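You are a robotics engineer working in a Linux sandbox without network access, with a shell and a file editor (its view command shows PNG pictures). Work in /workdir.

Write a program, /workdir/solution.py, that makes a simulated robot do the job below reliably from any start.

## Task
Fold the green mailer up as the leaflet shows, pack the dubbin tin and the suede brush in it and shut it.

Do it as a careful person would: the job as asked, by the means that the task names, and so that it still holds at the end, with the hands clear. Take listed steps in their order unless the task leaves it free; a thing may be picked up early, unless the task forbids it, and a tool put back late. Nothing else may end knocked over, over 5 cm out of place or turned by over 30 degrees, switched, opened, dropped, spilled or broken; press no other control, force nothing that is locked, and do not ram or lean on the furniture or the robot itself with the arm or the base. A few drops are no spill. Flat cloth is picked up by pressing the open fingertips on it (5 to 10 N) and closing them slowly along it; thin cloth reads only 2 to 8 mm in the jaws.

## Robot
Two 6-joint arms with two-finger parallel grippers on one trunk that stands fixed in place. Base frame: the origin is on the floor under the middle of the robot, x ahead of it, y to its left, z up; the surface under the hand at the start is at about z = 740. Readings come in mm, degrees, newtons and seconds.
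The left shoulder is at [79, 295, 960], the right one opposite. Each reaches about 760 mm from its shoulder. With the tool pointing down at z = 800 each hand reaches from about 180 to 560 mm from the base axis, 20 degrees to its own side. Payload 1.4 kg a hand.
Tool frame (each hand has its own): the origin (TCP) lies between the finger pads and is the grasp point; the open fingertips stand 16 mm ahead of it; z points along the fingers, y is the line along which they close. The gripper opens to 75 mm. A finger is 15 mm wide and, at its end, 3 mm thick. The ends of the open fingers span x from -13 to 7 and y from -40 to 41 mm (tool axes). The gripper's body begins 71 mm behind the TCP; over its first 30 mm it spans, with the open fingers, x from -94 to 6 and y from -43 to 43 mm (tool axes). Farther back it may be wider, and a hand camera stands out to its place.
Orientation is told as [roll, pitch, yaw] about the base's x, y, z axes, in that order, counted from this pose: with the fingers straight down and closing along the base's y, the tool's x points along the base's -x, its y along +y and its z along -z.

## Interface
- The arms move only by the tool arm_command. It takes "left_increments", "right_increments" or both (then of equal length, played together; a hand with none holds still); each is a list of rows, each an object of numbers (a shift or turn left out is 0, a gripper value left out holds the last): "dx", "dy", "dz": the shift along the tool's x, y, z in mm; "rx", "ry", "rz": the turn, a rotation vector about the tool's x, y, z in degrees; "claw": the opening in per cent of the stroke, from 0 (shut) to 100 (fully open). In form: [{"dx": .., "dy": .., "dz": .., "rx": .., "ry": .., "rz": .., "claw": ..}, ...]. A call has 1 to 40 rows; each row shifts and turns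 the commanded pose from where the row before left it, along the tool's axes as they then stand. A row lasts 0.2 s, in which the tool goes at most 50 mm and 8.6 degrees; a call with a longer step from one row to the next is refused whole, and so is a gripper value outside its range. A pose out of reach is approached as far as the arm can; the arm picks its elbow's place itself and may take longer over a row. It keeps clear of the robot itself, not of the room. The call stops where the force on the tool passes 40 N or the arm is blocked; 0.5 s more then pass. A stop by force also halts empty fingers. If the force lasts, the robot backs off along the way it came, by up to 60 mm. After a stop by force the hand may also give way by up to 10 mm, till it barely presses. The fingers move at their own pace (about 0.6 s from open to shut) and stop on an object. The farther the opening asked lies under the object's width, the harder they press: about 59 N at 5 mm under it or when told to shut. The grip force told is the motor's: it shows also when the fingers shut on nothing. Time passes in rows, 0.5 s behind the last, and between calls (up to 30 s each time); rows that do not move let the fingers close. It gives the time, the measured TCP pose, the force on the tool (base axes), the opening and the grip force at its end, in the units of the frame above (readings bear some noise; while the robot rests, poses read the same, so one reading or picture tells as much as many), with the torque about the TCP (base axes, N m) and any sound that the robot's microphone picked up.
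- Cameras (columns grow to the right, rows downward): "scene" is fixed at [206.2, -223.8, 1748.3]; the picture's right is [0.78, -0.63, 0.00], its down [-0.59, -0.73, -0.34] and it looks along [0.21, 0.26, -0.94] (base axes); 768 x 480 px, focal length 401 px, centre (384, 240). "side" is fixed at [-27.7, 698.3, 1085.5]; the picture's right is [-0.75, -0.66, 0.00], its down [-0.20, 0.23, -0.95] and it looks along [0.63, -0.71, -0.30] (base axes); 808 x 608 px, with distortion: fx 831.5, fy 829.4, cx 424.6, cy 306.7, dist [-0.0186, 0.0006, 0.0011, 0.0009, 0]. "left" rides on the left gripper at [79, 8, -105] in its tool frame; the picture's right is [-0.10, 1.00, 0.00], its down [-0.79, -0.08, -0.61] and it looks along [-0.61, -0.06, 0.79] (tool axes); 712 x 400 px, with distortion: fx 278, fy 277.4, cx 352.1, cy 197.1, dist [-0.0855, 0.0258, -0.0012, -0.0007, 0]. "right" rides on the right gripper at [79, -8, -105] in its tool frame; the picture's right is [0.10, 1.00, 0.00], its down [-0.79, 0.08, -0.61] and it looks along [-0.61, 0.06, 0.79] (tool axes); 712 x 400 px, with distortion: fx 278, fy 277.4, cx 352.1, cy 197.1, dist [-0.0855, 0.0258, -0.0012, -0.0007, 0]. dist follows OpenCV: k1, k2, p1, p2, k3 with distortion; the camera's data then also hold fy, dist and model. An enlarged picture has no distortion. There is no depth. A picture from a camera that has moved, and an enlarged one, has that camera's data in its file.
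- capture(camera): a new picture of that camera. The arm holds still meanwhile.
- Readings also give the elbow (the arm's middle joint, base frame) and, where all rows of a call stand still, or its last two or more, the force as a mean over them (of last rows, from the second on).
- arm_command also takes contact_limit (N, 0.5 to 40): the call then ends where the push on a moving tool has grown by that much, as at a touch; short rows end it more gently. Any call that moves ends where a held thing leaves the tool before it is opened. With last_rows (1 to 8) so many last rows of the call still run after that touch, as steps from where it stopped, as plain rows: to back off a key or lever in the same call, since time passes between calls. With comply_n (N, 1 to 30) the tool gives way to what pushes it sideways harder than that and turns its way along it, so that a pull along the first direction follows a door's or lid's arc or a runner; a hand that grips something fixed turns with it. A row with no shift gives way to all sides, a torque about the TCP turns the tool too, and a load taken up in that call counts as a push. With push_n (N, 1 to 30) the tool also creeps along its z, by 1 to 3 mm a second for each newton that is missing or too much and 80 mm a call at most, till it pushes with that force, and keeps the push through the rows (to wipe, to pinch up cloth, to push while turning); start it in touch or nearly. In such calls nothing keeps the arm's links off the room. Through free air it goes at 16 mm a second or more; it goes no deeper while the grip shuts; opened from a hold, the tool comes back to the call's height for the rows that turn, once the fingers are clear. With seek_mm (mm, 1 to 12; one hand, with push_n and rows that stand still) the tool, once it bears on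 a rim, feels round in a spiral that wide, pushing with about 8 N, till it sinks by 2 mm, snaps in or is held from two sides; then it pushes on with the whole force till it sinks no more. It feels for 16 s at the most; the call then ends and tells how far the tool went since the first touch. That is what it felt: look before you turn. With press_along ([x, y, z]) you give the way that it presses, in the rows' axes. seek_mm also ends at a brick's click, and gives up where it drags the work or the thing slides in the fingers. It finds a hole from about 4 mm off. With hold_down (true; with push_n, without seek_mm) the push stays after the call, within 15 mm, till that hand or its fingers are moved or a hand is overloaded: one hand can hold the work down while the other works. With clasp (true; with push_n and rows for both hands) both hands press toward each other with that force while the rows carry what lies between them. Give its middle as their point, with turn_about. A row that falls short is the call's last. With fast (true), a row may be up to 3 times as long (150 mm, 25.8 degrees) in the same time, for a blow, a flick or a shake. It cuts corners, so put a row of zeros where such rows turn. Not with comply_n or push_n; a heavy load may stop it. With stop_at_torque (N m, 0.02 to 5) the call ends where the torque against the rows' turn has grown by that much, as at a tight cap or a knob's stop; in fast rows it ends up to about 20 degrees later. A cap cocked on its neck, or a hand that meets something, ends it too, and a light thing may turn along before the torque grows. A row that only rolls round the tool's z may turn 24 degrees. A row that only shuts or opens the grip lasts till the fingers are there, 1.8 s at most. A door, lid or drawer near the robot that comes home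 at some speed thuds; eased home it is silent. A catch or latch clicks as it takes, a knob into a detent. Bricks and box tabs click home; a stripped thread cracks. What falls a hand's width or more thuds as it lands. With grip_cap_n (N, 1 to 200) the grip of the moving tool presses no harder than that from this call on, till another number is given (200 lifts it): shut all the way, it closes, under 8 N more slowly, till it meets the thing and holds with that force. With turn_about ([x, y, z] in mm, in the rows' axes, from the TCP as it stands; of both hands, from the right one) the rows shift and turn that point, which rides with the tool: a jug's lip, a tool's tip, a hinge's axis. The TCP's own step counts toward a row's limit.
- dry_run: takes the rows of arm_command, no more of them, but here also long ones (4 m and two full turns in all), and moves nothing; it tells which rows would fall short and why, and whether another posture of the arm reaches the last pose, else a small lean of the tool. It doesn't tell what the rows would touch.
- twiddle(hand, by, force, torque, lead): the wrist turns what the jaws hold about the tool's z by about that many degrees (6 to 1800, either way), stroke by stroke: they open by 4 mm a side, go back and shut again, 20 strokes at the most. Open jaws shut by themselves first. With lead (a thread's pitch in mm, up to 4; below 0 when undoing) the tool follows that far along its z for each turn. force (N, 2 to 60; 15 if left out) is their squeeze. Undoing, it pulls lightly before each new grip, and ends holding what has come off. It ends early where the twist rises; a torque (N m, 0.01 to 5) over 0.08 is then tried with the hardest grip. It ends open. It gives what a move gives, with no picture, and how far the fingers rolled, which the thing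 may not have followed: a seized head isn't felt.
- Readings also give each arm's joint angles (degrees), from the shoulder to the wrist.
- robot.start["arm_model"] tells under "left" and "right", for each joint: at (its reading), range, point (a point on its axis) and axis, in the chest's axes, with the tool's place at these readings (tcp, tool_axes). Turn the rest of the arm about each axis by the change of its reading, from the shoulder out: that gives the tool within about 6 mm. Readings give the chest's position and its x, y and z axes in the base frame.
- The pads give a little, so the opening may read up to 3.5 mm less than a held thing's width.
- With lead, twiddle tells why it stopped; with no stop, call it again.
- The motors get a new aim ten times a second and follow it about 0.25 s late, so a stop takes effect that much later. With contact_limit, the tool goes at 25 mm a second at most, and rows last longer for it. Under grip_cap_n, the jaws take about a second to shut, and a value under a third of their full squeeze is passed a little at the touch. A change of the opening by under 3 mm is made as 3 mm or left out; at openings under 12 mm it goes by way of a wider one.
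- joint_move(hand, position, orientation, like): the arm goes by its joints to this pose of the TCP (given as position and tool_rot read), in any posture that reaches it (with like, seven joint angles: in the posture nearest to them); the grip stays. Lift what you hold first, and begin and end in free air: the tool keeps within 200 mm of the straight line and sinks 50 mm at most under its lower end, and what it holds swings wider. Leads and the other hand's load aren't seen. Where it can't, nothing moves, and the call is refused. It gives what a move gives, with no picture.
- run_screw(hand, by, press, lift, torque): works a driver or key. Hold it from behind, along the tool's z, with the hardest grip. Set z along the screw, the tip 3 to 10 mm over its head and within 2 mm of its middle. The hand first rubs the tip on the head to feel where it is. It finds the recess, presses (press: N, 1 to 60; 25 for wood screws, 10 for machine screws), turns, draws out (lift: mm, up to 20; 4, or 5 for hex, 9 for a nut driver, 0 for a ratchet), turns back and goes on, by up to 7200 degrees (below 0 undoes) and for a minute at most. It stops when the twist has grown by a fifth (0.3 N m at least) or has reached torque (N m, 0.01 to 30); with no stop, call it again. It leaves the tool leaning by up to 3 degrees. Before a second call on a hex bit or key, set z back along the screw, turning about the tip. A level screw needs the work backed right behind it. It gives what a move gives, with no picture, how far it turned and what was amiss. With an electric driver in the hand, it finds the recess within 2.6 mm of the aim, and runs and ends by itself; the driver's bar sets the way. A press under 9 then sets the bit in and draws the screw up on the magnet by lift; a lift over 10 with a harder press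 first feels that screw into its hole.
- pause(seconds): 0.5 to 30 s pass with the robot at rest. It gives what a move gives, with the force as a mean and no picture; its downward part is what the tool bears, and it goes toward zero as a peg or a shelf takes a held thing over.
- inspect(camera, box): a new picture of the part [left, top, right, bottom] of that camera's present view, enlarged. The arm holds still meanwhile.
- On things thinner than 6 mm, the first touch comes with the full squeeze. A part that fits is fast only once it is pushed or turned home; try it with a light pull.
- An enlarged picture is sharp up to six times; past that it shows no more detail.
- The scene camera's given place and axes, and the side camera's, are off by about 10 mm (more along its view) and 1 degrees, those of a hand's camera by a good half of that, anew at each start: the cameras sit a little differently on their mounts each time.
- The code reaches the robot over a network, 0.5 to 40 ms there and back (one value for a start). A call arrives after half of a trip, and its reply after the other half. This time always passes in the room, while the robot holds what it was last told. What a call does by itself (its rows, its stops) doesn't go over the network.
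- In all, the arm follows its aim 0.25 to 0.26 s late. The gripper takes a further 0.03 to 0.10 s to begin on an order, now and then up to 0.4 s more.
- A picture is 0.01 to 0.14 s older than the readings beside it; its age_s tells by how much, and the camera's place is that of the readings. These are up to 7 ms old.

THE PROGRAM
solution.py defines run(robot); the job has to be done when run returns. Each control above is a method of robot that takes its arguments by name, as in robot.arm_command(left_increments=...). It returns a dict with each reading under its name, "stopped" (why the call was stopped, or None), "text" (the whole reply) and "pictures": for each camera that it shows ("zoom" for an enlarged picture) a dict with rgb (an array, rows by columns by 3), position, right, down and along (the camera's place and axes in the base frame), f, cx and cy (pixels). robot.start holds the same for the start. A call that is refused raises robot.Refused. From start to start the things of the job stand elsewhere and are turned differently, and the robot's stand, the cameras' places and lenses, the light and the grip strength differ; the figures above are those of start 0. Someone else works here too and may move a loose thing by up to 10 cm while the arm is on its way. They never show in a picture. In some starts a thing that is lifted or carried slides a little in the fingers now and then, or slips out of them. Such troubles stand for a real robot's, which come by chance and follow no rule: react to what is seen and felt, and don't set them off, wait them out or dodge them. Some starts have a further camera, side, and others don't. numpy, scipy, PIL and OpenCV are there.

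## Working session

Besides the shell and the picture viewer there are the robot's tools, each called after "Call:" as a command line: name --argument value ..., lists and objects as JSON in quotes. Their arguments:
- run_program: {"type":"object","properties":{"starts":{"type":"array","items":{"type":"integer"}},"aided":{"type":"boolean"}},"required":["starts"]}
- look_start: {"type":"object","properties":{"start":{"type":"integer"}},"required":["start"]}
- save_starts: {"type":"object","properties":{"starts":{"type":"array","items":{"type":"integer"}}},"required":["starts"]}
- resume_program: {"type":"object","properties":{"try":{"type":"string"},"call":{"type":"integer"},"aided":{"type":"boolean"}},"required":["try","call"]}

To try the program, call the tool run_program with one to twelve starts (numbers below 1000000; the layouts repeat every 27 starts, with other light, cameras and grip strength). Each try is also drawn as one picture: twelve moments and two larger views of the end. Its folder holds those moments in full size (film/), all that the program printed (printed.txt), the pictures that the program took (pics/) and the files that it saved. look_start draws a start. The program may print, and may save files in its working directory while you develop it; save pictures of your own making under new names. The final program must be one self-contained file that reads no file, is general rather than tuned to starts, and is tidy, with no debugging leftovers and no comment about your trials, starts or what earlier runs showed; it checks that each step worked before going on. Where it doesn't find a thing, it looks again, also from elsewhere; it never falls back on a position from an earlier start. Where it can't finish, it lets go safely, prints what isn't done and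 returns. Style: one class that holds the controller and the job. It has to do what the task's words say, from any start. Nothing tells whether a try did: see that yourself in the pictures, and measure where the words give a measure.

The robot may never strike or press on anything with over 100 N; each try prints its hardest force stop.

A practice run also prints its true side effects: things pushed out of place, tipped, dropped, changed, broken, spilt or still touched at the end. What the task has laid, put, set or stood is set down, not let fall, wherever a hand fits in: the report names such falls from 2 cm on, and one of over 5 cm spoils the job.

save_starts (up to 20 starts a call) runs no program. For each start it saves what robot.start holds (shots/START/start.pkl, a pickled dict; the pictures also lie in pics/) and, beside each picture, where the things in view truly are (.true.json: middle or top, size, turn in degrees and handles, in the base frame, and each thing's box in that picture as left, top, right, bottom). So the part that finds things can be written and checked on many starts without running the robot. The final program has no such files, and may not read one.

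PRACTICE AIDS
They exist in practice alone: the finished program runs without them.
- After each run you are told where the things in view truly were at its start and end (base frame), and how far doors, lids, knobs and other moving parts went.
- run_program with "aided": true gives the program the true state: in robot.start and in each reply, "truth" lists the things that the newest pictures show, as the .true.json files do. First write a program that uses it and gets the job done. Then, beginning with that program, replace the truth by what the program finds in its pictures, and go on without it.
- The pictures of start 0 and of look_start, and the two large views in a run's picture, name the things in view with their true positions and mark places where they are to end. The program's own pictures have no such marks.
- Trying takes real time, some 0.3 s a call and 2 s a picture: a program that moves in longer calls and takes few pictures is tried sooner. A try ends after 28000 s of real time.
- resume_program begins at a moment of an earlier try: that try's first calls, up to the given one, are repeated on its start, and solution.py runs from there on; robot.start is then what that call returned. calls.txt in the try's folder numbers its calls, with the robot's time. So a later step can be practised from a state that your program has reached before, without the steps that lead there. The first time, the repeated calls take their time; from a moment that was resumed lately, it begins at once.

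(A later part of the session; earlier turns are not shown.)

```bash
cd /workdir && cat src/c_model.py src/d_vision.py src/dev.py; cat refit.py mk.py lg.sh last.sh tb.py
```

```text
    # ------------------------------------------------------------ the mailer's shape

    def build_model(self):
        """Bounding planes of every panel, and sample points along the edges of both its faces."""
        planes, samples = [], []
        outlines = [outline.astype(np.float32) for *_, outline in PANELS.values()]
        for index, outline in enumerate(outlines):
            planes += [(index, 0, 0, 1, CARD, True), (index, 0, 0, -1, 0, True)]
            for a, b in zip(outline, np.roll(outline, -1, 0)):
                along = unit(b - a)
                out = np.array([along[1], -along[0]])
                beyond = tuple(map(float, (a + b) / 2 + out))
                crease = any(cv2.pointPolygonTest(other, beyond, False) > 0 for other in outlines)
                grown = out * CARD / 2 * crease
                planes.append((index, *out, 0, out @ (a + grown), crease))
                count = max(1, round(np.linalg.norm(b - a) / 8))
                for share in (np.arange(count) + 0.5) / count:
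                    samples += [(index, *(a + (b - a) * share + grown), z, *along, 0) for z in (0, CARD)]
        self.planes, self.samples = np.array(planes), np.array(samples)

    @staticmethod
    def panel_frames(state):
        """Turn and shift of every panel from the flat blank, given the creases' angles."""
        frames = {"base": (np.eye(3), np.zeros(3))}
        bends = turn([np.append(PANELS[name][2], 0) * state[slot] for name, slot in CREASES.items()])
        for name, bend in zip(CREASES, bends):
            rotation, shift = frames[PANELS[name][0]]
            pivot = np.append(PANELS[name][1], CARD / 2)
            frames[name] = (rotation @ bend, rotation @ (pivot - bend @ pivot) + shift)
        return frames

    def place_samples(self, state):
        """Points and directions of the edge samples, and the panels' planes, in the mailer's frame."""
        rotations, shifts = map(np.array, zip(*self.panel_frames(state).values()))
        own, of_plane = self.samples[:, 0].astype(int), self.planes[:, 0].astype(int)
        points = np.einsum("nij,nj->ni", rotations[own], self.samples[:, 1:4]) + shifts[own]
        tangents = np.einsum("nij,nj->ni", rotations[own], self.samples[:, 4:])
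        normals = np.einsum("nij,nj->ni", rotations[of_plane], self.planes[:, 1:4])
        return points, tangents, normals, self.planes[:, 4] + (normals * shifts[of_plane]).sum(1)

    def cast(self, eye, rays, normals, offsets):
        """For each ray: the panel that it meets first (or -1), and whether the spot is green."""
        slope = normals.astype(np.float32) @ rays.T.astype(np.float32) + np.float32(1e-9)
        depth = (offsets - normals @ eye).astype(np.float32)[:, None] / slope
        firsts = np.searchsorted(self.planes[:, 0], np.arange(len(PANELS)))
        entering = np.where(slope < 0, depth, np.float32(0))
        enter = np.maximum.reduceat(entering, firsts)
        leave = np.minimum.reduceat(np.where(slope > 0, depth, np.float32(np.inf)), firsts)
        enter[enter >= leave] = np.inf
        panel, nearest = enter.argmin(0), enter.min(0)
        green = (entering[self.planes[:, 5] > 0] == nearest).any(0)
        return np.where(np.isfinite(nearest), panel, -1), green

    def green_edges(self, view, state, panels=None):
        """Samples where the picture should pass from green to something else: index, pixel, way out."""
        eye, axes = self.camera_at_mailer(view, state)
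        points, tangents, normals, offsets = self.place_samples(state)
        pixels = self.project(view, eye, axes, points)
        along = self.project(view, eye, axes, points + tangents) - pixels
        across = along[:, ::-1] * (1, -1) / (np.linalg.norm(along, axis=1)[:, None] + 1e-9)
        usable = (self.pick(view["clear"], pixels) > 0.5) & ((points - eye) @ axes[:, 2] > 30)
        if panels is not None:
            usable &= np.isin(self.samples[:, 0], [list(PANELS).index(name) for name in panels])
        index = np.flatnonzero(usable)
        probes = np.vstack([pixels[index] + across[index] * step for step in (-0.8, 0.8)])
        panel, green = self.cast(eye, self.rays(view, axes, probes), normals, offsets)
        panel, green = panel.reshape(2, -1), green.reshape(2, -1)
        keep = (green[0] != green[1]) & (panel == self.samples[index, 0]).any(0)
        index, open_side = index[keep], (panel[:, keep] < 0).any(0)
        ways = across[index] * np.where(green[0, keep], 1, -1)[:, None]
        beyond = self.cast(eye, self.rays(view, axes, pixels[index] + 4 * ways), normals, offsets)[1]
        wide = ~(open_side & beyond)
        return index[wide], pixels[index[wide]], ways[wide]

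    # ------------------------------------------------------------ pictures

    def prepare(self, picture, side=0):
        """A picture without distortion, with its colour maps and the camera's place on its carrier."""
        f, cx, cy = picture["f"], picture["cx"], picture["cy"]
        rgb = np.ascontiguousarray(picture["rgb"])
        if picture.get("dist") is not None:
            lens = np.array([[f, 0, cx], [0, picture["fy"], cy], [0, 0, 1]])
            rgb = cv2.undistort(rgb, lens, np.array(picture["dist"]), None,
                                np.array([[f, 0, cx], [0, f, cy], [0, 0, 1]]))
        colour = cv2.GaussianBlur(rgb.astype(np.float32), (0, 0), 0.8) * self.gain[side]
        red, green, blue = colour.transpose(2, 0, 1)
        total, chroma = red + green + blue + 30, colour.max(2) - colour.min(2)
        grey = chroma < 0.2 * colour.max(2) + 3
        arm = cv2.morphologyEx(grey.astype(np.uint8), cv2.MORPH_OPEN, np.ones((7, 7), np.uint8))
        view = {"side": side, "f": f, "centre": np.array([cx, cy]), "colour": colour, "chroma": chroma,
                "green": np.clip(((green - np.maximum(red, blue)) / total - 0.045) / 0.05, -1, 1),
                "clear": 1 - cv2.dilate(arm, np.ones((5, 5), np.uint8)).astype(np.float32),
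                "yellow": (green - blue) / total, "hue": (red - green) / (abs(red - blue) + 10)}
        eye = np.array(picture["position"], float)
        axes = Rotation.from_matrix(np.stack([picture[key] for key in ("right", "down", "along")], 1)).as_matrix()
        if not side:
            return {**view, "carrier": (eye, np.eye(3)), "eye": np.zeros(3), "axes": axes}
        position, rotation = self.reading(side)
        view.update(carrier=(position + rotation @ TIP, rotation), axes=rotation.T @ axes,
                    eye=rotation.T @ (eye - position) - TIP + self.mount[side])
        inner = self.opening(side) / 2 - 2
        finger = np.array([(x, inner + y, z) for z, xs, thick in FINGER for x in xs for y in (0, thick + 4)])
        for part in (finger, finger * (1, -1, 1), np.array(PALM)):
            hull = cv2.convexHull(self.project(view, view["eye"], view["axes"], part).astype(np.int32))
            cv2.fillConvexPoly(view["clear"], hull, 0)
        return view

    def balance(self, side):
        """Take this camera's colour cast from the wood of the bench."""
        view = self.prepare(self.robot.start["pictures"][HANDS.get(side, "scene")], side)
        colours = np.dstack([self.top_view(view, band, (330, -330), (600, 380), CELL)
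                             for band in cv2.split(view["colour"])])
        red, green, blue = colours.transpose(2, 0, 1)
        wood = (red > 0.9 * green) & (green > 1.2 * blue)
        if wood.mean() > 0.05:
            self.gain[side] = np.float32(WOOD / np.median(colours[wood], 0))

    def capture(self, side=0):
        camera = HANDS.get(side, "scene")
        if side:
            self.wait(0.5)
        return self.prepare(self.robot.capture(camera=camera)["pictures"][camera], side)

    def enlarge(self, points, margin):
        """An enlarged scene picture round these points of the room."""
        eye, axes = self.camera(self.scene, self.state)
        pixels = self.project(self.scene, eye, axes, points)
        margin *= self.scene["f"] / (eye[2] - BENCH)
        size = np.array(self.scene["green"].shape[::-1])
        low, high = np.clip(pixels.min(0) - margin, 0, size - 40), np.clip(pixels.max(0) + margin, 40, size)
        reply = self.robot.inspect(camera="scene", box=[int(value) for value in (*low, *high)])
        return self.prepare(reply["pictures"]["zoom"])

    def camera(self, view, state):
        """Where the camera of this view is in the room."""
        side, (position, rotation), error = view["side"], view["carrier"], state[CAMERAS[view["side"]]]
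        if side:
            position, rotation = self.turn_joints(side, position, rotation, state[JOINTS[side]])
        true = rotation @ turn(error[:3])
        return position + rotation @ error[3:] + true @ view["eye"], true @ view["axes"]

    def camera_at_mailer(self, view, state):
        eye, axes = self.camera(view, state)
        back = spin(-state[2])
        return back @ (eye - (*state[:2], BENCH)), back @ axes

    @staticmethod
    def project(view, eye, axes, points):
        local = (points - eye) @ axes
        return view["centre"] + view["f"] * local[..., :2] / np.maximum(local[..., 2:], 1)

    @staticmethod
    def rays(view, axes, pixels):
        flat = (pixels - view["centre"]) / view["f"]
        return flat @ axes[:, :2].T + axes[:, 2]

    @staticmethod
    def pick(image, pixels):
        """The image's values at these pixels, 0 outside it."""
        if not pixels.size:
            return np.zeros(pixels.shape[:-1])
        grid = np.clip(pixels, -9, 9999).astype(np.float32).reshape(len(pixels), -1, 2)
        return cv2.remap(image, grid, None, cv2.INTER_LINEAR).reshape(pixels.shape[:-1])

    def top_view(self, view, image, low, high, cell, height=0):
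        """The image laid onto a level plane, as a grid indexed by x and y from the corner low."""
        xs, ys = np.meshgrid(*(np.arange(a, b, cell) for a, b in zip(low, high)), indexing="ij")
        points = np.stack([xs, ys, np.full(xs.shape, BENCH + height)], -1)
        return self.pick(image, self.project(view, *self.camera(view, self.state), points))

    def shadow(self, view, solids, centre, cell, height=0):
        """The convex solids as the camera sees them on a level plane, in a square grid round centre."""
        eye = self.camera(view, self.state)[0]
        outlines = [(eye + (solid - eye) * (BENCH + height - eye[2]) / (solid[:, 2:] - eye[2]))[:, :2] - centre
                    for solid in solids]
        half = int((max(abs(outline).max() for outline in outlines) + 14) / cell)
        mask = np.zeros((2 * half + 1, 2 * half + 1), np.uint8)
        for outline in outlines:
            corners = np.round((outline[:, ::-1] / cell + half) * 16).astype(np.int32)
            cv2.fillConvexPoly(mask, cv2.convexHull(corners), 1, shift=4)
        return mask

    @staticmethod
    def best_match(grid, mask, rim):
        """Contrast and cell of the place where the grid is highest on the mask and lowest round it."""
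        ring = cv2.dilate(mask, cv2.getStructuringElement(cv2.MORPH_ELLIPSE, (2 * rim + 1,) * 2)) - mask
        kernel = (mask / mask.sum() - ring / ring.sum()).astype(np.float32)
        contrast = cv2.filter2D(grid, -1, kernel, borderType=cv2.BORDER_CONSTANT)
        return contrast.max(), np.array(np.unravel_index(contrast.argmax(), contrast.shape))

    def calibrate_mount(self, side, view):
        """Shift the hand's camera on its mount so that the open fingertips lie where it sees them."""
        rays = []
        for tip in FINGERTIPS:
            column, row = self.project(view, view["eye"], view["axes"], tip).astype(int) - (30, 32)
            window = view["chroma"][row:row + 70, column:column + 60]
            dull = (window < 0.55 * np.percentile(window[:8], 20)).astype(np.uint8)
            labels = cv2.connectedComponents(cv2.morphologyEx(dull, cv2.MORPH_OPEN, np.ones((2, 2), np.uint8)))[1]
            rows, columns = np.nonzero(labels == np.bincount(labels[-1], labels[-1] > 0).argmax())
            peak = np.array([column + columns[rows <= rows.min() + 2].mean(), row + rows.min()])
            rays.append(self.rays(view, view["axes"], peak))
        depths = np.linalg.lstsq(np.stack([rays[0], -rays[1]], 1), FINGERTIPS[0] - FINGERTIPS[1], rcond=None)[0]
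        shift = FINGERTIPS.mean(0) - view["eye"] - depths @ rays / 2
        if np.linalg.norm(shift) > 18:
            return False
        self.mount[side] = self.mount[side] + shift
        view["eye"] = view["eye"] + shift
        return True

    # ------------------------------------------------------------ finding the mailer

    def edge_profiles(self, view, pixels, ways, steps):
        """From -1 to 1: how clearly green ends at these steps along each pixel's way out."""
        spots = pixels[:, None] + ways[:, None] * steps[:, None]
        inside, outside = (self.pick(view["green"], spots + ways[:, None] * step) for step in (-1.5, 1.5))
        return (inside - outside) / 2 * self.pick(view["clear"], spots)

    def agreement(self, view, state, slack=1.5, panels=None):
        """How many of the expected edges the picture shows, and how many are expected."""
        _, pixels, ways = self.green_edges(view, state, panels)
        strengths = self.edge_profiles(view, pixels, ways, np.arange(-slack, slack + 0.1))
        return np.clip(strengths.max(1, initial=0) / 0.6, 0, 1).sum(), len(pixels)

    def merit(self, view, state, slack):
        """How well the picture bears a state out, by the edges and by the green within the silhouette."""
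        shown, expected = self.agreement(view, state, slack)
        pixels = self.project(view, *self.camera_at_mailer(view, state), self.place_samples(state)[0])
        silhouette = np.zeros(view["green"].shape, np.uint8)
        for index in range(len(PANELS)):
            outline = np.round(pixels[self.samples[:, 0] == index]).astype(np.int32)
            cv2.fillConvexPoly(silhouette, cv2.convexHull(outline), 1)
        return shown - 0.45 * expected + np.vdot(view["green"] * view["clear"], silhouette) / 70

    def align(self, view, state, reaches, panels=None):
        """Draw the model's edges onto the picture's: the new state, and what is then known of it."""
        creases = [] if panels else list(CREASES.values())
        slots = np.r_[POSE, JOINTS.get(view["side"], []), CAMERAS[view["side"]], creases].astype(int)
        prior = information = np.linalg.inv(self.spread)
        for reach in reaches:
            index, pixels, ways = self.green_edges(view, state, panels)
            if len(index) < 12:
                break
            steps = np.arange(-reach, reach + 0.1, 0.5)
            profiles = self.edge_profiles(view, pixels, ways, steps)
            best = (profiles * (1 - 0.4 * abs(steps) / reach)).argmax(1)
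            peaks = np.maximum(profiles, 0) ** 2 * (abs(steps - steps[best, None]) <= 2)
            gaps, found = peaks @ steps / (peaks.sum(1) + 1e-9), peaks.max(1) > 0.16
            points = self.place_samples(state)[0][index]
< truncated lines 249-312 >
...6, 3), firm)[0]
            shown, expected = self.agreement(view, state, 2.5, firm)
            if best is None or shown - 0.45 * expected > best[0]:
                best = shown - 0.45 * expected, state
            if shown > 0.85 * expected > 25:
                break
        state = best[1]
        worked = self.bent.intersection(unsure)
        singles = [(name,) for name in CREASES if name in worked and not name.endswith("top")]
        pairs = [pair for pair in CHAINS if thorough and set(pair) <= worked]
        for slack, groups in ((4.5, pairs), (3.5, singles), (2.5, singles)):
            for names in groups:
                state = self.scan_creases(view, state, names, slack)
        state, information = self.align(view, state, (8, 5, 3, 3))
        shown, expected = self.agreement(view, state)
        if expected < 25:
            return None
        if shown > enough * expected:
            self.state, self.spread = state, np.linalg.inv(information)
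        return shown / expected

    def doubt(self, slots, amount):
        """Widen the uncertainty of these entries of the state."""
        slots = np.arange(len(self.state))[slots]
        self.spread[slots, slots] += np.square(amount)

    def doubt_hand(self, side, tip, rotation, angle, distance):
        """Widen the uncertainty of an arm's joints, by what turns and shifts its fingertips this much in this pose."""
        axes, pivots = self.joints(side, tip, rotation)
        effects = np.hstack([axes / angle, np.radians(np.cross(axes, tip - pivots)) / distance])
        self.spread[JOINTS[side], JOINTS[side]] += np.linalg.inv(effects @ effects.T)

    # ------------------------------------------------------------ finding the things and the free bench

    def colour_of(self, view, name):
        """From -1 to 1: how much each pixel looks like the tin, the brush or the bench."""
        yellow, hue = view["yellow"], view["hue"]
        wood = (yellow > 0.06) & (hue > 0.05) & (hue < 0.6)
        if wood.mean() > 0.15 or view["side"] not in self.wood:
            self.wood[view["side"]] = np.median(yellow[wood]), np.median(hue[wood])
        wood_yellow, wood_hue = self.wood[view["side"]]
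        dull = np.clip((0.55 * wood_yellow - yellow) / 0.02, -1, 1)
        if name == "tin":
            return np.where(dull > 0, dull * np.clip(0.4 - yellow / 0.06, 0.1, 1), dull).astype(np.float32)
        redder = np.clip(18 * (hue - wood_hue) / (1 - wood_hue) - 1.5, -1, 1)
        if name == "brush":
            beech = np.minimum(redder, (wood_hue + 0.3 - hue) / 0.04).clip(-1)
            return np.where(dull > 0, -0.3, beech).astype(np.float32)
        lit = np.sign(view["colour"][..., 1] - 0.4 * WOOD[1])
        return np.min([-dull, -redder, lit, (hue - wood_hue + 0.1) / 0.03], 0).clip(-1).astype(np.float32)

    def find_thing(self, view, name, centre, reach, floor=0):
        """Contrast and pose of the best match for the tin or the brush within reach of centre."""
        image = self.colour_of(view, name)
        if name == "tin":
            return self.find_shape(view, image, *THINGS[name], [0], centre, reach, floor)
        return max((self.find_shape(view, image, *shape, range(0, 180, 9), centre, reach, floor)
                    for shape in (THINGS[name], TIPPED_BRUSH)), key=lambda match: match[0])

    def find_shape(self, view, image, outline, heights, yaws, centre, reach, floor):
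        """Contrast and pose of the best match for an upright prism, first on a coarse grid and then on a fine one."""
        height = floor + np.mean(heights)
        for cell in (3.0, 1.0):
            low = np.array(centre[:2]) - reach - 100
            grid = self.top_view(view, image, low, low + 2 * (reach + 100), cell, height)
            matches = []
            for yaw in yaws:
                solid = np.array([(*corner, floor + z) for corner in outline for z in heights]) @ spin(yaw).T
                mask = self.shadow(view, [solid + (*centre[:2], BENCH)], centre[:2], cell, height)
                contrast, place = self.best_match(grid, mask, round(7 / cell))
                matches.append((contrast, *(low + place * cell), yaw))
            contrast, *centre = max(matches)
            yaws, reach = centre[2] + np.arange(-8, 9, 2) if len(yaws) > 1 else yaws, 15
        return contrast, np.array(centre)

    def note_bench(self, view):
        """Add the bare wood that this view shows to the map of the bench."""
        wood = self.top_view(view, self.colour_of(view, "bench"), *ROOM, CELL) > 0
        eye = self.camera(view, self.state)[0]
        self.bare |= wood & (np.linalg.norm(self.cells - eye[:2], axis=-1) < 1.3 * (eye[2] - BENCH))


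import pickle, time, traceback, base64, zlib, sys
np.set_printoptions(precision=1, suppress=True, linewidth=200)
TN={'front':'front wall','back':'back wall','lid':'lid','tuck':'tuck flap'}
for w in ('left','right'): TN.update({f'{w} front ear':f'{w} front ear',f'{w} back ear':f'{w} back ear',f'{w} outer':f'{w} outer wall',f'{w} top':f'{w} wall top',f'{w} inner':f'{w} inner wall',f'{w} wing':f'{w} lid wing'})
SH={n:{'front':'F','back':'B','lid':'lid','tuck':'tk'}.get(n) or ''.join(w[0] for w in n.split()) for n in CREASES}
class Spy:
    def __init__(s,r): s.r=r; s.start=r.start; s.Refused=r.Refused; s.n=0; s.d=None
    def __getattr__(s,k):
        def f(**kw):
            o=getattr(s.r,k)(**kw); s.n+=1; s.d.note(o); return o
        return f
class Dev(MailerPacker):
    def __init__(s,robot):
        s.f=open('log.txt','w',buffering=1); s.T={}; s.shown={}; s.t=0; s.k=0; s.nv=0; s.goal=''
        spy=Spy(robot); spy.d=s; super().__init__(spy); s.note(robot.start)
    def log(s,*a): print(*a,file=s.f)
    def note(s,r):
        s.t=r.get('t',s.t); s.T.update({t['name']:t for t in r.get('truth',[])})
    def true(s):
        o={SH[k]:round(s.T['green mailer '+n]['now']) for k,n in TN.items() if 'green mailer '+n in s.T}; m=s.T.get('green mailer')
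        if m: o['M']='%d,%d,%d'%(*m['centre'][:2],m['yaw'])+(',t%d'%m['tilt'] if m['tilt'] else '')
        return o
    def delta(s):
        now=s.true(); now['in']=s.inside() or 0; o=' '.join(f'{k}={v}' for k,v in now.items() if v!=s.shown.get(k,0)); s.shown=now; return o
    def line(s,side,tag):
        fr=sys._getframe(2); names=[]
        while fr and fr.f_code.co_name not in('attempt','run'): names.append(fr.f_code.co_name); fr=fr.f_back
        names=[n for n in names[::-1][1:] if n not in('move','shift')]
        f=lambda v:' '.join('%.0f'%(x+0) for x in np.round(v)+0.); a=s.tip(side)
        F=s.basis.T@np.array(s.reply[HANDS[side]+'_contact_force']); r=s.reply
        s.log(f"  [{s.t:.0f}] {HANDS[side][0]} {'.'.join(names)[:14]}{tag} ({f(a)}) e({f(s.aim(side)-a)}) F({f(F)}) o{s.opening(side):.0f}{' H%.0f'%np.linalg.norm(r[HANDS[-side]+'_contact_force']) if -side in s.busy else ''} |",s.delta(),(r.get('stopped') or '')[:40],r.get('heard') or '',*['SHORT '+str(r[k])[:90] for k in r if 'out of reach' in k])
    def send(s,side,rows,**o):
        try: return super().send(side,rows,**o)
        finally: s.line(side,'')
    def wait(s,t):
        super().wait(t)
        if t>.5: s.log(f'  wait {t} |',s.delta())
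    def overlay(s,v,tag):
        im=v['colour'].clip(0,255).astype(np.uint8).copy(); i,px,w=s.green_edges(v,s.state); ok=s.edge_profiles(v,px,w,np.arange(-1.5,1.6)).max(1,initial=0)>.35
        for q,k in zip(px,ok): cv2.circle(im,tuple(map(int,q*8)),10,(255,255,0) if k else (255,0,0),-1,cv2.LINE_AA,3)
        cv2.putText(im,f'{s.nv} {tag}',(5,20),0,.6,(255,255,255),2); cv2.imwrite(f'o{s.nv}.jpg',im[...,::-1])
    def prepare(s,p,side=0):
        v=super().prepare(p,side); v['raw']=p; return v
    def fit_mailer(s,v,unsure=(),search=None,thorough=False,enough=GOOD_FIT):
        s.nv+=1; before=(s.state.copy(),s.spread.copy()); t=time.process_time(); side=v['side']
        tip0=side and s.tip(side); q=super().fit_mailer(v,unsure,search,thorough,enough)
        raw={k:a for k,a in v['raw'].items() if k!='rgb'}; raw['png']=cv2.imencode('.png',np.ascontiguousarray(v['raw']['rgb']))[1]
        pickle.dump(dict(raw=raw,side=side,reply={k:a for k,a in s.reply.items() if k not in('pictures','truth')},mount=s.mount,gain=s.gain,before=before,unsure=set(unsure),search=search,T=s.T,after=s.state),open(f'f{s.nv}.pkl','wb'))
        s.overlay(v,f"{HANDS.get(side,'scene')} {q or 0:.2f} {s.goal}"); T=s.true(); m=s.T.get('green mailer'); e=''
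        if m: e='dM(%.0f %.0f %.1f)'%(*(s.state[:2]-m['centre'][:2]),wrap(s.state[2]-m['yaw']))
        bad=' '.join(f'{SH[n]}:{s.state[k]:.0f}/{T[SH[n]]}' for n,k in CREASES.items() if SH[n] in T and n[-3:] not in('top','ner') and abs(s.state[k]-T[SH[n]])>(3 if n in LONG_ARMED else 7))
        for w in('left','right'):
            a=s.state[CREASES[w+' top']]+s.state[CREASES[w+' inner']]; b=T.get(w[0]+'t',0)+T.get(w[0]+'i',0)
            if abs(a-b)>12: bad+=f' {w[0]}sum:{a:.0f}/{b}'
        s.log(f"{'  ' if side else ' '}fit{s.nv} {HANDS.get(side,'scene')} q{q or 0:.2f}/{s.agreement(v,s.state)[1]} {e}",s.state[JOINTS[side]] if side else '',bad and 'OFF '+bad,('THOROUGH '+','.join(SH[n] for n in unsure)) if thorough and unsure else '','%.1fs'%(time.process_time()-t))
        return q
    def find_thing(s,v,name,c,reach,floor=0):
        o=super().find_thing(v,name,c,reach,floor); t=s.T.get({'tin':'dubbin tin','brush':'suede brush'}[name])
        s.log(f"  find {name} {HANDS.get(v['side'],'scene')} c{o[0]:.2f} {o[1]}",*(['true',t['centre'],t['yaw'],t['tilt']] if t else [])); return o
    def inside(s):
        m=s.T.get('green mailer'); o=''
        for n in ('dubbin tin','suede brush'):
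            if m and n in s.T:
                p=spin(-m['yaw'])@(np.array(s.T[n]['centre'])-[*m['centre'][:2],740])
                if abs(p[0])<100 and abs(p[1])<70: o+=' %s(%.0f %.0f %.0f %s)'%(n.split()[1],*p,'%.0f'%wrap(s.T[n]['yaw']-m['yaw']-90,180) if 'brush' in n else '')
        return o
    KEEP=('gain','command','locked','missed','bent','last_bent','gap','brush_seated','mount','busy','holding','clicks','state','spread','unsure','wood','things','contents','tries','edge','end','room','hub','desk','lead','berth','point','goal','k','nv')
    def get_bearings(s):
        if RESUME:
            D=pickle.loads(zlib.decompress(base64.b64decode(RESUME))); p=D.pop('scene'); p['rgb']=np.zeros(p.pop('shape'),np.uint8); s.__dict__.update(D); s.arms=D['arms']; s.room=s.room.astype(np.float32); s.scene=s.prepare(p); s.reply=s.robot.start; [s.lock({'front ear':90,'back ear':90,'outer':90,'top':80,'inner':99},k) or (crease('outer',-k) in s.locked and s.lock({'front':89.5,'back':90.3})) for k in HANDS if 'locked' not in D and s.angle('outer',k)>80]; return
        super().get_bearings(); cv2.imwrite('room.png',np.dstack([np.minimum(s.room*3,255),s.bare*90,s.bare*90])[::-1,::-1].astype(np.uint8))
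        s.log('BEARINGS edge',s.edge,'end',s.end,'hub',s.hub,'desk',s.desk,'berth',s.berth,'mount',*s.mount.values(),'err',s.state[19:31])
    def next_step(s):
        D={k:getattr(s,k) for k in s.KEEP if hasattr(s,k)}; D['arms']=s.arms; D['room']=np.minimum(s.room,255).astype(np.uint8); p=s.scene['raw']; D['scene']={**{k:a for k,a in p.items() if k!='rgb'},'shape':p['rgb'].shape}
        pickle.dump((s.t,D),open(f's{s.k}.pkl','wb'))
        st=super().next_step(); s.log(f"#{s.k} t{s.t:.1f} [{' '.join(f'{k}={v}' for k,v in s.true().items() if v not in (0,1,-1))}]{s.inside()} ->",st and st[0]); s.k+=1
        if st and STOP and any(w in st[0] for w in STOP.split('|')) or s.k>LAST: raise SystemExit
        return st
def run(robot):
    if RESUME: robot.start.setdefault('arm_model',None); robot.start.setdefault('chest position',[0,0,960])
    d=Dev(robot); t=time.time(); import builtins
    globals()['print']=lambda *a,file=None:builtins.print(*([] if file else ['!!']),*a,file=d.f)
    try: d.run()
    except SystemExit: pass
    except Exception: d.log('!! EXC',traceback.format_exc()[-900:])
    d.log('END t%.0f calls %d wall %.0f'%(d.t,d.robot.n,time.time()-t))
"""load(run,n) -> (packer, view, pkl)"""
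import pickle,glob,sys,numpy as np,cv2
src=''.join(open(f).read() for f in sorted(glob.glob('/workdir/src/?_*.py'))); S=type(sys)('S'); exec(compile(src,'S','exec'),S.__dict__)
np.set_printoptions(precision=1,suppress=True,linewidth=200)
class Rb: start=pickle.load(open('/workdir/shots/0/start.pkl','rb'))
def load(run,n):
    D=pickle.load(open(glob.glob(f'/workdir/runs/{run}*/f{n}.pkl')[0],'rb')); m=S.MailerPacker(Rb); m.reply=D['reply']; m.mount=D['mount']; m.gain=D.get('gain',m.gain); m.state,m.spread=[a.copy() for a in D['before']]
    raw=dict(D['raw']); raw['rgb']=cv2.imdecode(raw['png'],1); return m,m.prepare(raw,D['side']),D
"""mk.py final | mk.py dev [stop-words] [run step [nsteps]]"""
import sys,glob,pickle,base64,zlib
src=''.join(open(f).read() for f in sorted(glob.glob('src/?_*.py')))
if sys.argv[1]=='dev':
    a=sys.argv[2:]; stop=a[0] if a else ''; res=''; last=200
    if len(a)>1:
        r=glob.glob(f'runs/{a[1]}*')[0]; t,D=pickle.load(open(f'{r}/s{a[2]}.pkl','rb')); res=base64.b64encode(zlib.compress(pickle.dumps(D))).decode()
        if len(a)>3: last=int(a[2])+int(a[3])
        print(r[5:],[l.split()[0] for l in open(r+'/calls.txt') if len(l.split())>1 and l.split()[1]==str(t)])
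    src=src[:src.index('\n\ndef run(robot)')]+open('src/dev.py').read()+f'STOP={stop!r}; LAST={last}\nRESUME={res!r}\n'
import os
if sys.argv[1]=='dev' and os.environ.get('EXP'): src+=open('exp.py').read()
compile(src,'s','exec'); open('solution.py','w').write(src)
# lg.sh run[_startN] [from-step to-step]  : summary, or the detail of steps
if [ -z "$2" ]; then for R in $(ls -d runs/$1*); do echo $R; grep -v '^  ' $R/log.txt | grep -v '^ fit.*q0.[7-9][0-9/]* dM([-0-9 .]*)  *\(THOROUGH [a-zA-Z,]*\)\? *[0-9.]*s$' | cut -c1-200; done
else R=$(ls -d runs/$1* | head -1); awk -v a="$2" -v b="${3:-$2}" '/^#/{k=substr($1,2)+0; s=1} (s&&k>=a&&k<=b)||(!s&&a<0)' $R/log.txt | grep -v ' retire .*|[ ]*$' | sed 's/ *$//; s/ |$//' | cut -c1-200; fi
# last.sh [pattern] : detail of the newest run
R=$(ls -dt runs/* | head -1); echo $R; grep -v 'retire\|clear_hands\|hold_base' $R/log.txt | sed 's/in=.*//; s/ *$//; s/ |$//' | cut -c1-160 | tail -${1:-20}
import sys,re,glob
run=sys.argv[1]
for f in sorted(glob.glob(f'runs/{run}_start*/log.txt'),key=lambda f:int(re.findall(r'start(\d+)',f)[0])):
    L=[l for l in open(f) if l[0]=='#']; o=[]
    for a,b in zip(L,L[1:]):
        g=a.split('-> ')[1]; d=dict(re.findall(r'(\w+)=(-?\d+)',b)); G=lambda k:d.get(k,'0')
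        k=None
        for w,t in (('raise the front','F'),('raise the back','B'),('face the','T'),('ears','e'),('square','sq'),('curl','c'),('raise the right','R'),('roll the right','ro')):
            if w in g: k=t
        if k: o.append(f"{k}:{G('F')}/{G('B')}"+(f"({G('rfe')},{G('rbe')})" if k=='B' else f"({G('rt')},{G('ri')})" if k=='R' else ''))
        if k=='ro': break
    print(re.findall(r'start(\d+)',f)[0],' '.join(o))
```

```bash
cd /workdir && sed -n 168,236p src/d_vision.py; grep '^#\|^!!' runs/102_start114/log.txt | cut -c1-220; python3 tb.py 098; python3 tb.py 102
```

```text
                break
            steps = np.arange(-reach, reach + 0.1, 0.5)
            profiles = self.edge_profiles(view, pixels, ways, steps)
            best = (profiles * (1 - 0.4 * abs(steps) / reach)).argmax(1)
            peaks = np.maximum(profiles, 0) ** 2 * (abs(steps - steps[best, None]) <= 2)
            gaps, found = peaks @ steps / (peaks.sum(1) + 1e-9), peaks.max(1) > 0.16
            points = self.place_samples(state)[0][index]
            slopes = np.zeros((len(index), len(state)))
            for slot in slots:
                nudged = state + 0.01 * np.eye(len(state))[slot]
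                moved = self.place_samples(nudged)[0][index] if slot in CREASES.values() else points
                shifted = self.project(view, *self.camera_at_mailer(view, nudged), moved)
                slopes[:, slot] = ((shifted - pixels) * ways).sum(1) / 0.01
            change = np.zeros(len(state))
            for width in (reach / 2, reach / 4, reach / 6, reach / 8):
                weights = found / (1 + ((gaps - slopes @ change) / max(1, width)) ** 2) / max(1.5, reach / 3) ** 2
                information = prior + slopes.T @ (slopes * weights[:, None])
                change = np.linalg.solve(information, slopes.T @ (weights * gaps) - prior @ (state - self.state))
            state = state + change
        return state, information

    def search_mailer(self, view, reach, swing):
        """The state with the mailer put where its silhouette best matches the green in the view."""
        low, high = self.state[:2] - reach - 260, self.state[:2] + reach + 260
        grid = self.top_view(view, view["green"] * view["clear"], low, high, CELL)
        points = self.place_samples(self.state)[0]
        matches = []
        for yaw in self.state[2] + np.arange(-swing, swing + 1, 4):
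            placed = points @ spin(yaw).T + (*self.state[:2], BENCH)
            solids = [placed[self.samples[:, 0] == index] for index in range(len(PANELS))]
            contrast, cell = self.best_match(grid, self.shadow(view, solids, self.state[:2], CELL), 3)
            matches.append((contrast, *(low + cell * CELL), yaw))
        return np.r_[max(matches)[1:], self.state[3:]]

    def scan_creases(self, view, state, names, slack):
        """The state with these creases at the angles that the picture bears out best."""
        slots, trials = [CREASES[name] for name in names], []
        spans = [(*SPANS[name.split()[-1]], len(names) * (3 if name in LONG_ARMED else 5)) for name in names]
        for angles in (state[slots], *product(*(np.arange(*span) for span in spans))):
            trial = state.copy()
            trial[slots] = angles
            trials.append((self.merit(view, trial, slack) - abs(trial - self.state)[slots].sum() / 25, trial))
        return max(trials, key=lambda trial: trial[0])[1]

    def misfits(self, view):
        """The bent creases of those panels whose edges the picture does not show where they are expected."""
        index, pixels, ways = self.green_edges(view, self.state)
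        missing = self.edge_profiles(view, pixels, ways, np.arange(-2.5, 2.6)).max(1, initial=0) < 0.3
        names = set()
        for number, (name, (parent, *_)) in enumerate(PANELS.items()):
            own = missing[self.samples[index, 0] == number]
            if own.sum() >= max(6, len(own) / 2):
                names |= {name, parent, name.replace("inner", "outer")}
        return names & self.bent

    def fit_mailer(self, view, unsure=(), search=None, thorough=False, enough=GOOD_FIT):
        """Update the state from a picture, trying the unsure creases over their spans.

        Gives the share of the expected edges that were found, or None where too few are in view.
        """
        loose = set()
        for name, (parent, *_) in PANELS.items():
            if name in unsure or parent in loose:
                loose.add(name)
        firm = [name for name in PANELS if name not in loose]
        deviations = self.random.multivariate_normal(np.zeros(len(self.state)), self.spread, 6)
        deviations[:, list(CREASES.values())] = 0
        starts = [self.search_mailer(view, *search)] if search else []
        best = None
#0 t23.4 [M=378,-49,-82] -> set the tin aside
#1 t62.5 [M=378,-49,-82] -> set the brush aside
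!! set the brush aside: the right hand was stopped
#2 t97.6 [M=378,-49,-82] -> set the brush aside
!! set the brush aside: the right hand fell short
#3 t128.8 [M=378,-49,-82] -> set the brush aside
#4 t166.5 [M=378,-49,-82] -> turn the blank by up to 90 degrees
#5 t190.0 [M=345,-101,-50] -> turn the blank by up to 60 degrees
#6 t216.7 [M=405,-49,-10] -> slide the blank between the hands
#7 t241.1 [M=427,-3,-9] -> lift the tuck flap
#8 t288.4 [lid=21 M=427,-3,-9] -> break the walls' creases
#9 t363.3 [F=23 B=32 lid=24 tk=-4 M=426,-5,-9] -> raise the front wall
#10 t419.9 [F=92 B=32 lid=24 tk=-4 lfe=-34 rfe=-34 M=425,-5,-9] -> raise the back wall
#11 t478.7 [F=79 B=86 lid=-13 tk=-5 lfe=-32 lbe=-12 rfe=-32 rbe=-12 M=425,-7,-9] -> turn the box to face the robot
#12 t515.3 [F=82 B=87 lid=-9 tk=-4 lfe=-31 lbe=-12 rfe=-26 rbe=-12 M=455,-17,-89] -> fold the right ears in
#13 t579.5 [F=78 B=78 lid=-10 tk=-4 lfe=-31 lbe=-12 rfe=95 rbe=78 M=457,-13,-88] -> fold the left ears in
#14 t644.5 [F=92 B=78 lid=-11 tk=-5 lfe=23 lbe=-12 rfe=95 rbe=78 M=470,-30,-94] -> turn the box to face the robot
#15 t671.6 [F=92 B=88 lid=-4 tk=-4 lfe=23 lbe=-12 rfe=95 rbe=78 M=434,-9,-91] -> fold the left ears in
#16 t724.3 [F=81 B=87 lid=-4 tk=-4 lfe=93 lbe=-12 rfe=95 rbe=78 M=434,-9,-91] -> curl the right flap
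#17 t772.5 [F=81 B=87 lid=-4 tk=-4 lfe=93 lbe=-12 rfe=95 rbe=78 rt=7 ri=12 M=431,-7,-91] -> square the walls for the right side
#18 t816.0 [F=93 B=86 lid=-4 tk=-4 lfe=93 lbe=-12 rfe=95 rbe=78 rt=7 ri=12 M=430,-6,-91] -> raise the right wall
#19 t881.3 [F=92 B=82 lid=-5 tk=-5 lfe=93 lbe=-12 rfe=95 rbe=80 ro=50 rt=42 ri=21 M=426,-3,-91] -> roll the right wall in
#20 t943.8 [F=92 B=88 lid=-5 tk=-5 lfe=93 lbe=-12 rfe=90 rbe=89 ro=90 rt=79 ri=100 M=425,-2,-90] -> curl the left flap
#21 t994.2 [F=91 B=88 lid=-5 tk=-5 lfe=93 lbe=-12 lt=9 li=19 rfe=90 rbe=89 ro=90 rt=79 ri=100 M=422,-4,-91] -> raise the left wall
#22 t1052.2 [F=91 B=88 lid=-5 tk=-5 lfe=92 lbe=-34 lo=48 lt=48 li=20 rfe=90 rbe=89 ro=90 rt=79 ri=100 M=418,-8,-91] -> roll the left wall in
#23 t1109.3 [F=91 B=88 lid=-5 tk=-5 lfe=90 lbe=-67 lo=89 lt=80 li=99 rfe=90 rbe=89 ro=90 rt=79 ri=100 M=416,-9,-91] -> pack the brush
!! pack the brush: the right hand was stopped
#24 t1141.0 [F=91 B=88 lid=-5 tk=-5 lfe=90 lbe=-67 lo=89 lt=80 li=99 rfe=90 rbe=89 ro=90 rt=79 ri=100 M=416,-9,-91] -> pack the brush
#25 t1185.5 [F=91 B=88 lid=-5 tk=-5 lfe=90 lbe=-67 lo=89 lt=80 li=99 rfe=90 rbe=89 ro=90 rt=79 ri=100 M=420,-10,-92] brush(24 4 15 2) -> pack the tin
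#26 t1230.6 [F=91 B=88 lid=-5 tk=-5 lfe=90 lbe=-67 lo=89 lt=80 li=99 rfe=90 rbe=89 ro=90 rt=79 ri=100 M=420,-10,-92] tin(-25 15 13 ) brush(31 4 15 -1) -> fold the right wing
#27 t1298.1 [F=91 B=89 tk=-4 lfe=90 lbe=-67 lo=89 lt=80 li=99 rfe=90 rbe=90 ro=90 rt=79 ri=100 rw=103 M=424,-10,-90] tin(-24 15 13 ) brush(32 3 15 -1) -> fold the left wing
#28 t1361.8 [F=90 B=90 lid=2 tk=-4 lfe=90 lbe=-68 lo=89 lt=80 li=99 lw=103 rfe=90 rbe=90 ro=90 rt=79 ri=100 rw=103 M=430,-12,-91] tin(-24 14 13 ) brush(31 2 15 -1) -> turn the box sideways
#29 t1385.5 [F=90 B=90 lid=2 tk=-4 lfe=90 lbe=-68 lo=89 lt=80 li=99 lw=103 rfe=90 rbe=90 ro=90 rt=79 ri=100 rw=103 M=431,-2,0] tin(-24 13 13 ) brush(31 2 15 -1) -> push the brush back
#30 t1413.1 [F=90 B=90 tk=-4 lfe=90 lbe=-68 lo=89 lt=80 li=99 lw=103 rfe=90 rbe=90 ro=90 rt=79 ri=100 rw=83 M=435,2,1] tin(-26 13 13 ) brush(33 4 15 -1) -> bend the tuck flap
#31 t1458.3 [F=90 B=90 lid=2 tk=51 lfe=90 lbe=-68 lo=89 lt=80 li=99 lw=103 rfe=90 rbe=90 ro=90 rt=79 ri=100 rw=83 M=433,0,3] tin(-25 13 13 ) brush(33 3 15 -1) -> close the lid
#32 t1523.5 [F=90 B=91 lid=92 tk=88 lfe=89 lbe=-70 lo=89 lt=80 li=99 lw=102 rfe=90 rbe=90 ro=90 rt=79 ri=100 rw=89 M=436,-9,4] tin(-26 13 13 ) brush(33 4 15 0) -> press the lid home
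#33 t1558.6 [F=90 B=91 lid=92 tk=88 lfe=89 lbe=-70 lo=89 lt=80 li=99 lw=102 rfe=90 rbe=90 ro=90 rt=79 ri=100 rw=89 M=436,-9,4] tin(-26 13 13 ) brush(33 4 15 0) -> None
!! The mailer is folded, packed and shut.
33 F:87/30 B:70/85(-12,-10) T:70/86 e:75/77 e:77/76 c:77/76 sq:87/85 R:87/84(53,10) ro:88/88
37 F:87/32 B:70/86(-12,-13) T:70/87 e:76/77 e:76/76 c:76/76 sq:87/86 R:87/84(52,10) ro:88/88
41 F:87/33 B:70/84(-12,-6) T:70/84 e:76/75 e:78/73 c:78/73 sq:87/84 sq:87/84 R:87/82(42,26) ro:87/83
45 F:88/28 B:71/86(-14,-12) T:72/87 e:78/76 e:79/78 c:79/77 sq:88/86 R:88/84(50,16) ro:88/88
47 F:87/30 B:70/86(-12,-12) T:71/87 e:77/77 e:78/76 c:78/76 sq:88/86 R:87/84(53,10) ro:88/88
51 F:87/31 B:70/86(-12,-12) T:70/86 e:76/77 e:78/74 c:78/74 sq:87/86 R:87/84(51,6) R:87/84(51,6) ro:86/85
53 F:86/27 B:69/86(-11,-12) T:70/87 e:77/76 e:78/78 c:78/78 sq:86/86 R:86/84(53,12) ro:86/85
56 F:86/25 B:69/85(-10,-10) T:69/86 e:77/76 e:77/77 c:77/77 sq:86/85 R:86/84(53,12) ro:88/88
57 F:87/34 B:70/86(-10,-13) T:70/87 e:74/78 e:78/77 c:78/77 sq:88/87 R:88/82(42,19) sq:88/86 R:88/84(47,19) ro:88/88
58 F:86/28 B:69/85(-11,-10) T:70/86 e:76/71 e:74/74 c:74/74 sq:86/85 R:86/84(52,12) ro:88/88
63 F:87/35 B:70/86(-13,-14) T:71/87 e:78/78 e:76/75 c:76/75 sq:88/87 R:88/85(55,6) ro:88/88
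67 F:85/24 B:69/85(-8,-9) T:69/86 e:75/74 e:77/74 c:77/74 c:77/74 sq:86/85 R:86/84(53,12) sq:86/85 ro:86/85
41 F:94/30 B:80/85(-38,-10) T:84/86 e:93/83 e:79/74 e:93/75 T:92/86 e:82/86 c:82/85 R:82/84(44,24) sq:93/86 ro:92/85
51 F:93/33 B:79/86(-34,-12) T:82/88 e:82/75 e:87/75 T:87/88 e:87/87 e:87/77 e:87/77 e:87/77 e:87/77 e:87/77
67 F:91/27 B:73/85(-20,-12) T:80/87 e:77/74 e:80/76 c:80/76 sq:91/86 R:91/84(54,6) ro:91/88
112 F:91/28 B:77/84(-27,-12) T:78/86 e:78/72 e:78/74 c:78/74 sq:92/74 sq:92/84 c:92/83 R:92/82(47,15) ro:91/84
113 F:93/28 B:80/85(-35,-11) T:83/87 e:93/83 T:93/87 e:82/75 e:84/76 T:85/87 e:83/77 e:83/77 e:83/77 e:83/77 e:83/77 e:83/77
114 F:92/32 B:79/86(-32,-12) T:82/87 e:78/78 e:92/78 T:92/88 e:81/87 c:81/87 sq:93/86 R:92/82(42,21) ro:92/88
125 F:92/28 B:75/85(-23,-11) T:81/87 e:79/75 e:92/76 e:81/76 c:81/76 sq:92/80 sq:92/85 R:92/82(43,24) ro:91/83
126 F:94/27 B:80/84(-36,-12) T:82/86 e:94/81 T:94/81 T:94/81 T:94/81 T:94/81 T:94/81 T:94/81
128 F:94/38 B:80/85(-36,-10) T:83/86 e:92/83 e:81/83 e:85/81 T:86/86 e:86/76 c:86/76 e:86/76 sq:86/86 e:86/85 R:85/66(49,15) e:85/66 sq:85/79 e:85/79 ro:88/60
133 F:94/26 B:84/58(-38,0) B:80/86(-36,-11) T:82/88 e:80/82 e:77/84 T:77/87 e:77/78 c:77/78 sq:93/86 R:92/78(36,18) sq:92/85 R:92/83(44,18) ro:92/83
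134 F:93/28 B:79/85(-34,-11) T:82/87 e:79/76 e:93/76 T:92/87 e:82/78 c:82/77 c:82/77 sq:93/86 R:92/82(41,18) sq:92/86 R:92/84(47,18) ro:91/88
135 F:93/26 B:79/81(-33,0) B:79/88(-32,-27) T:81/90 e:84/85 T:84/92 e:83/81 c:83/81 c:83/81 sq:93/89 e:93/80 sq:93/89 R:92/88(43,19) ro:92/88
```

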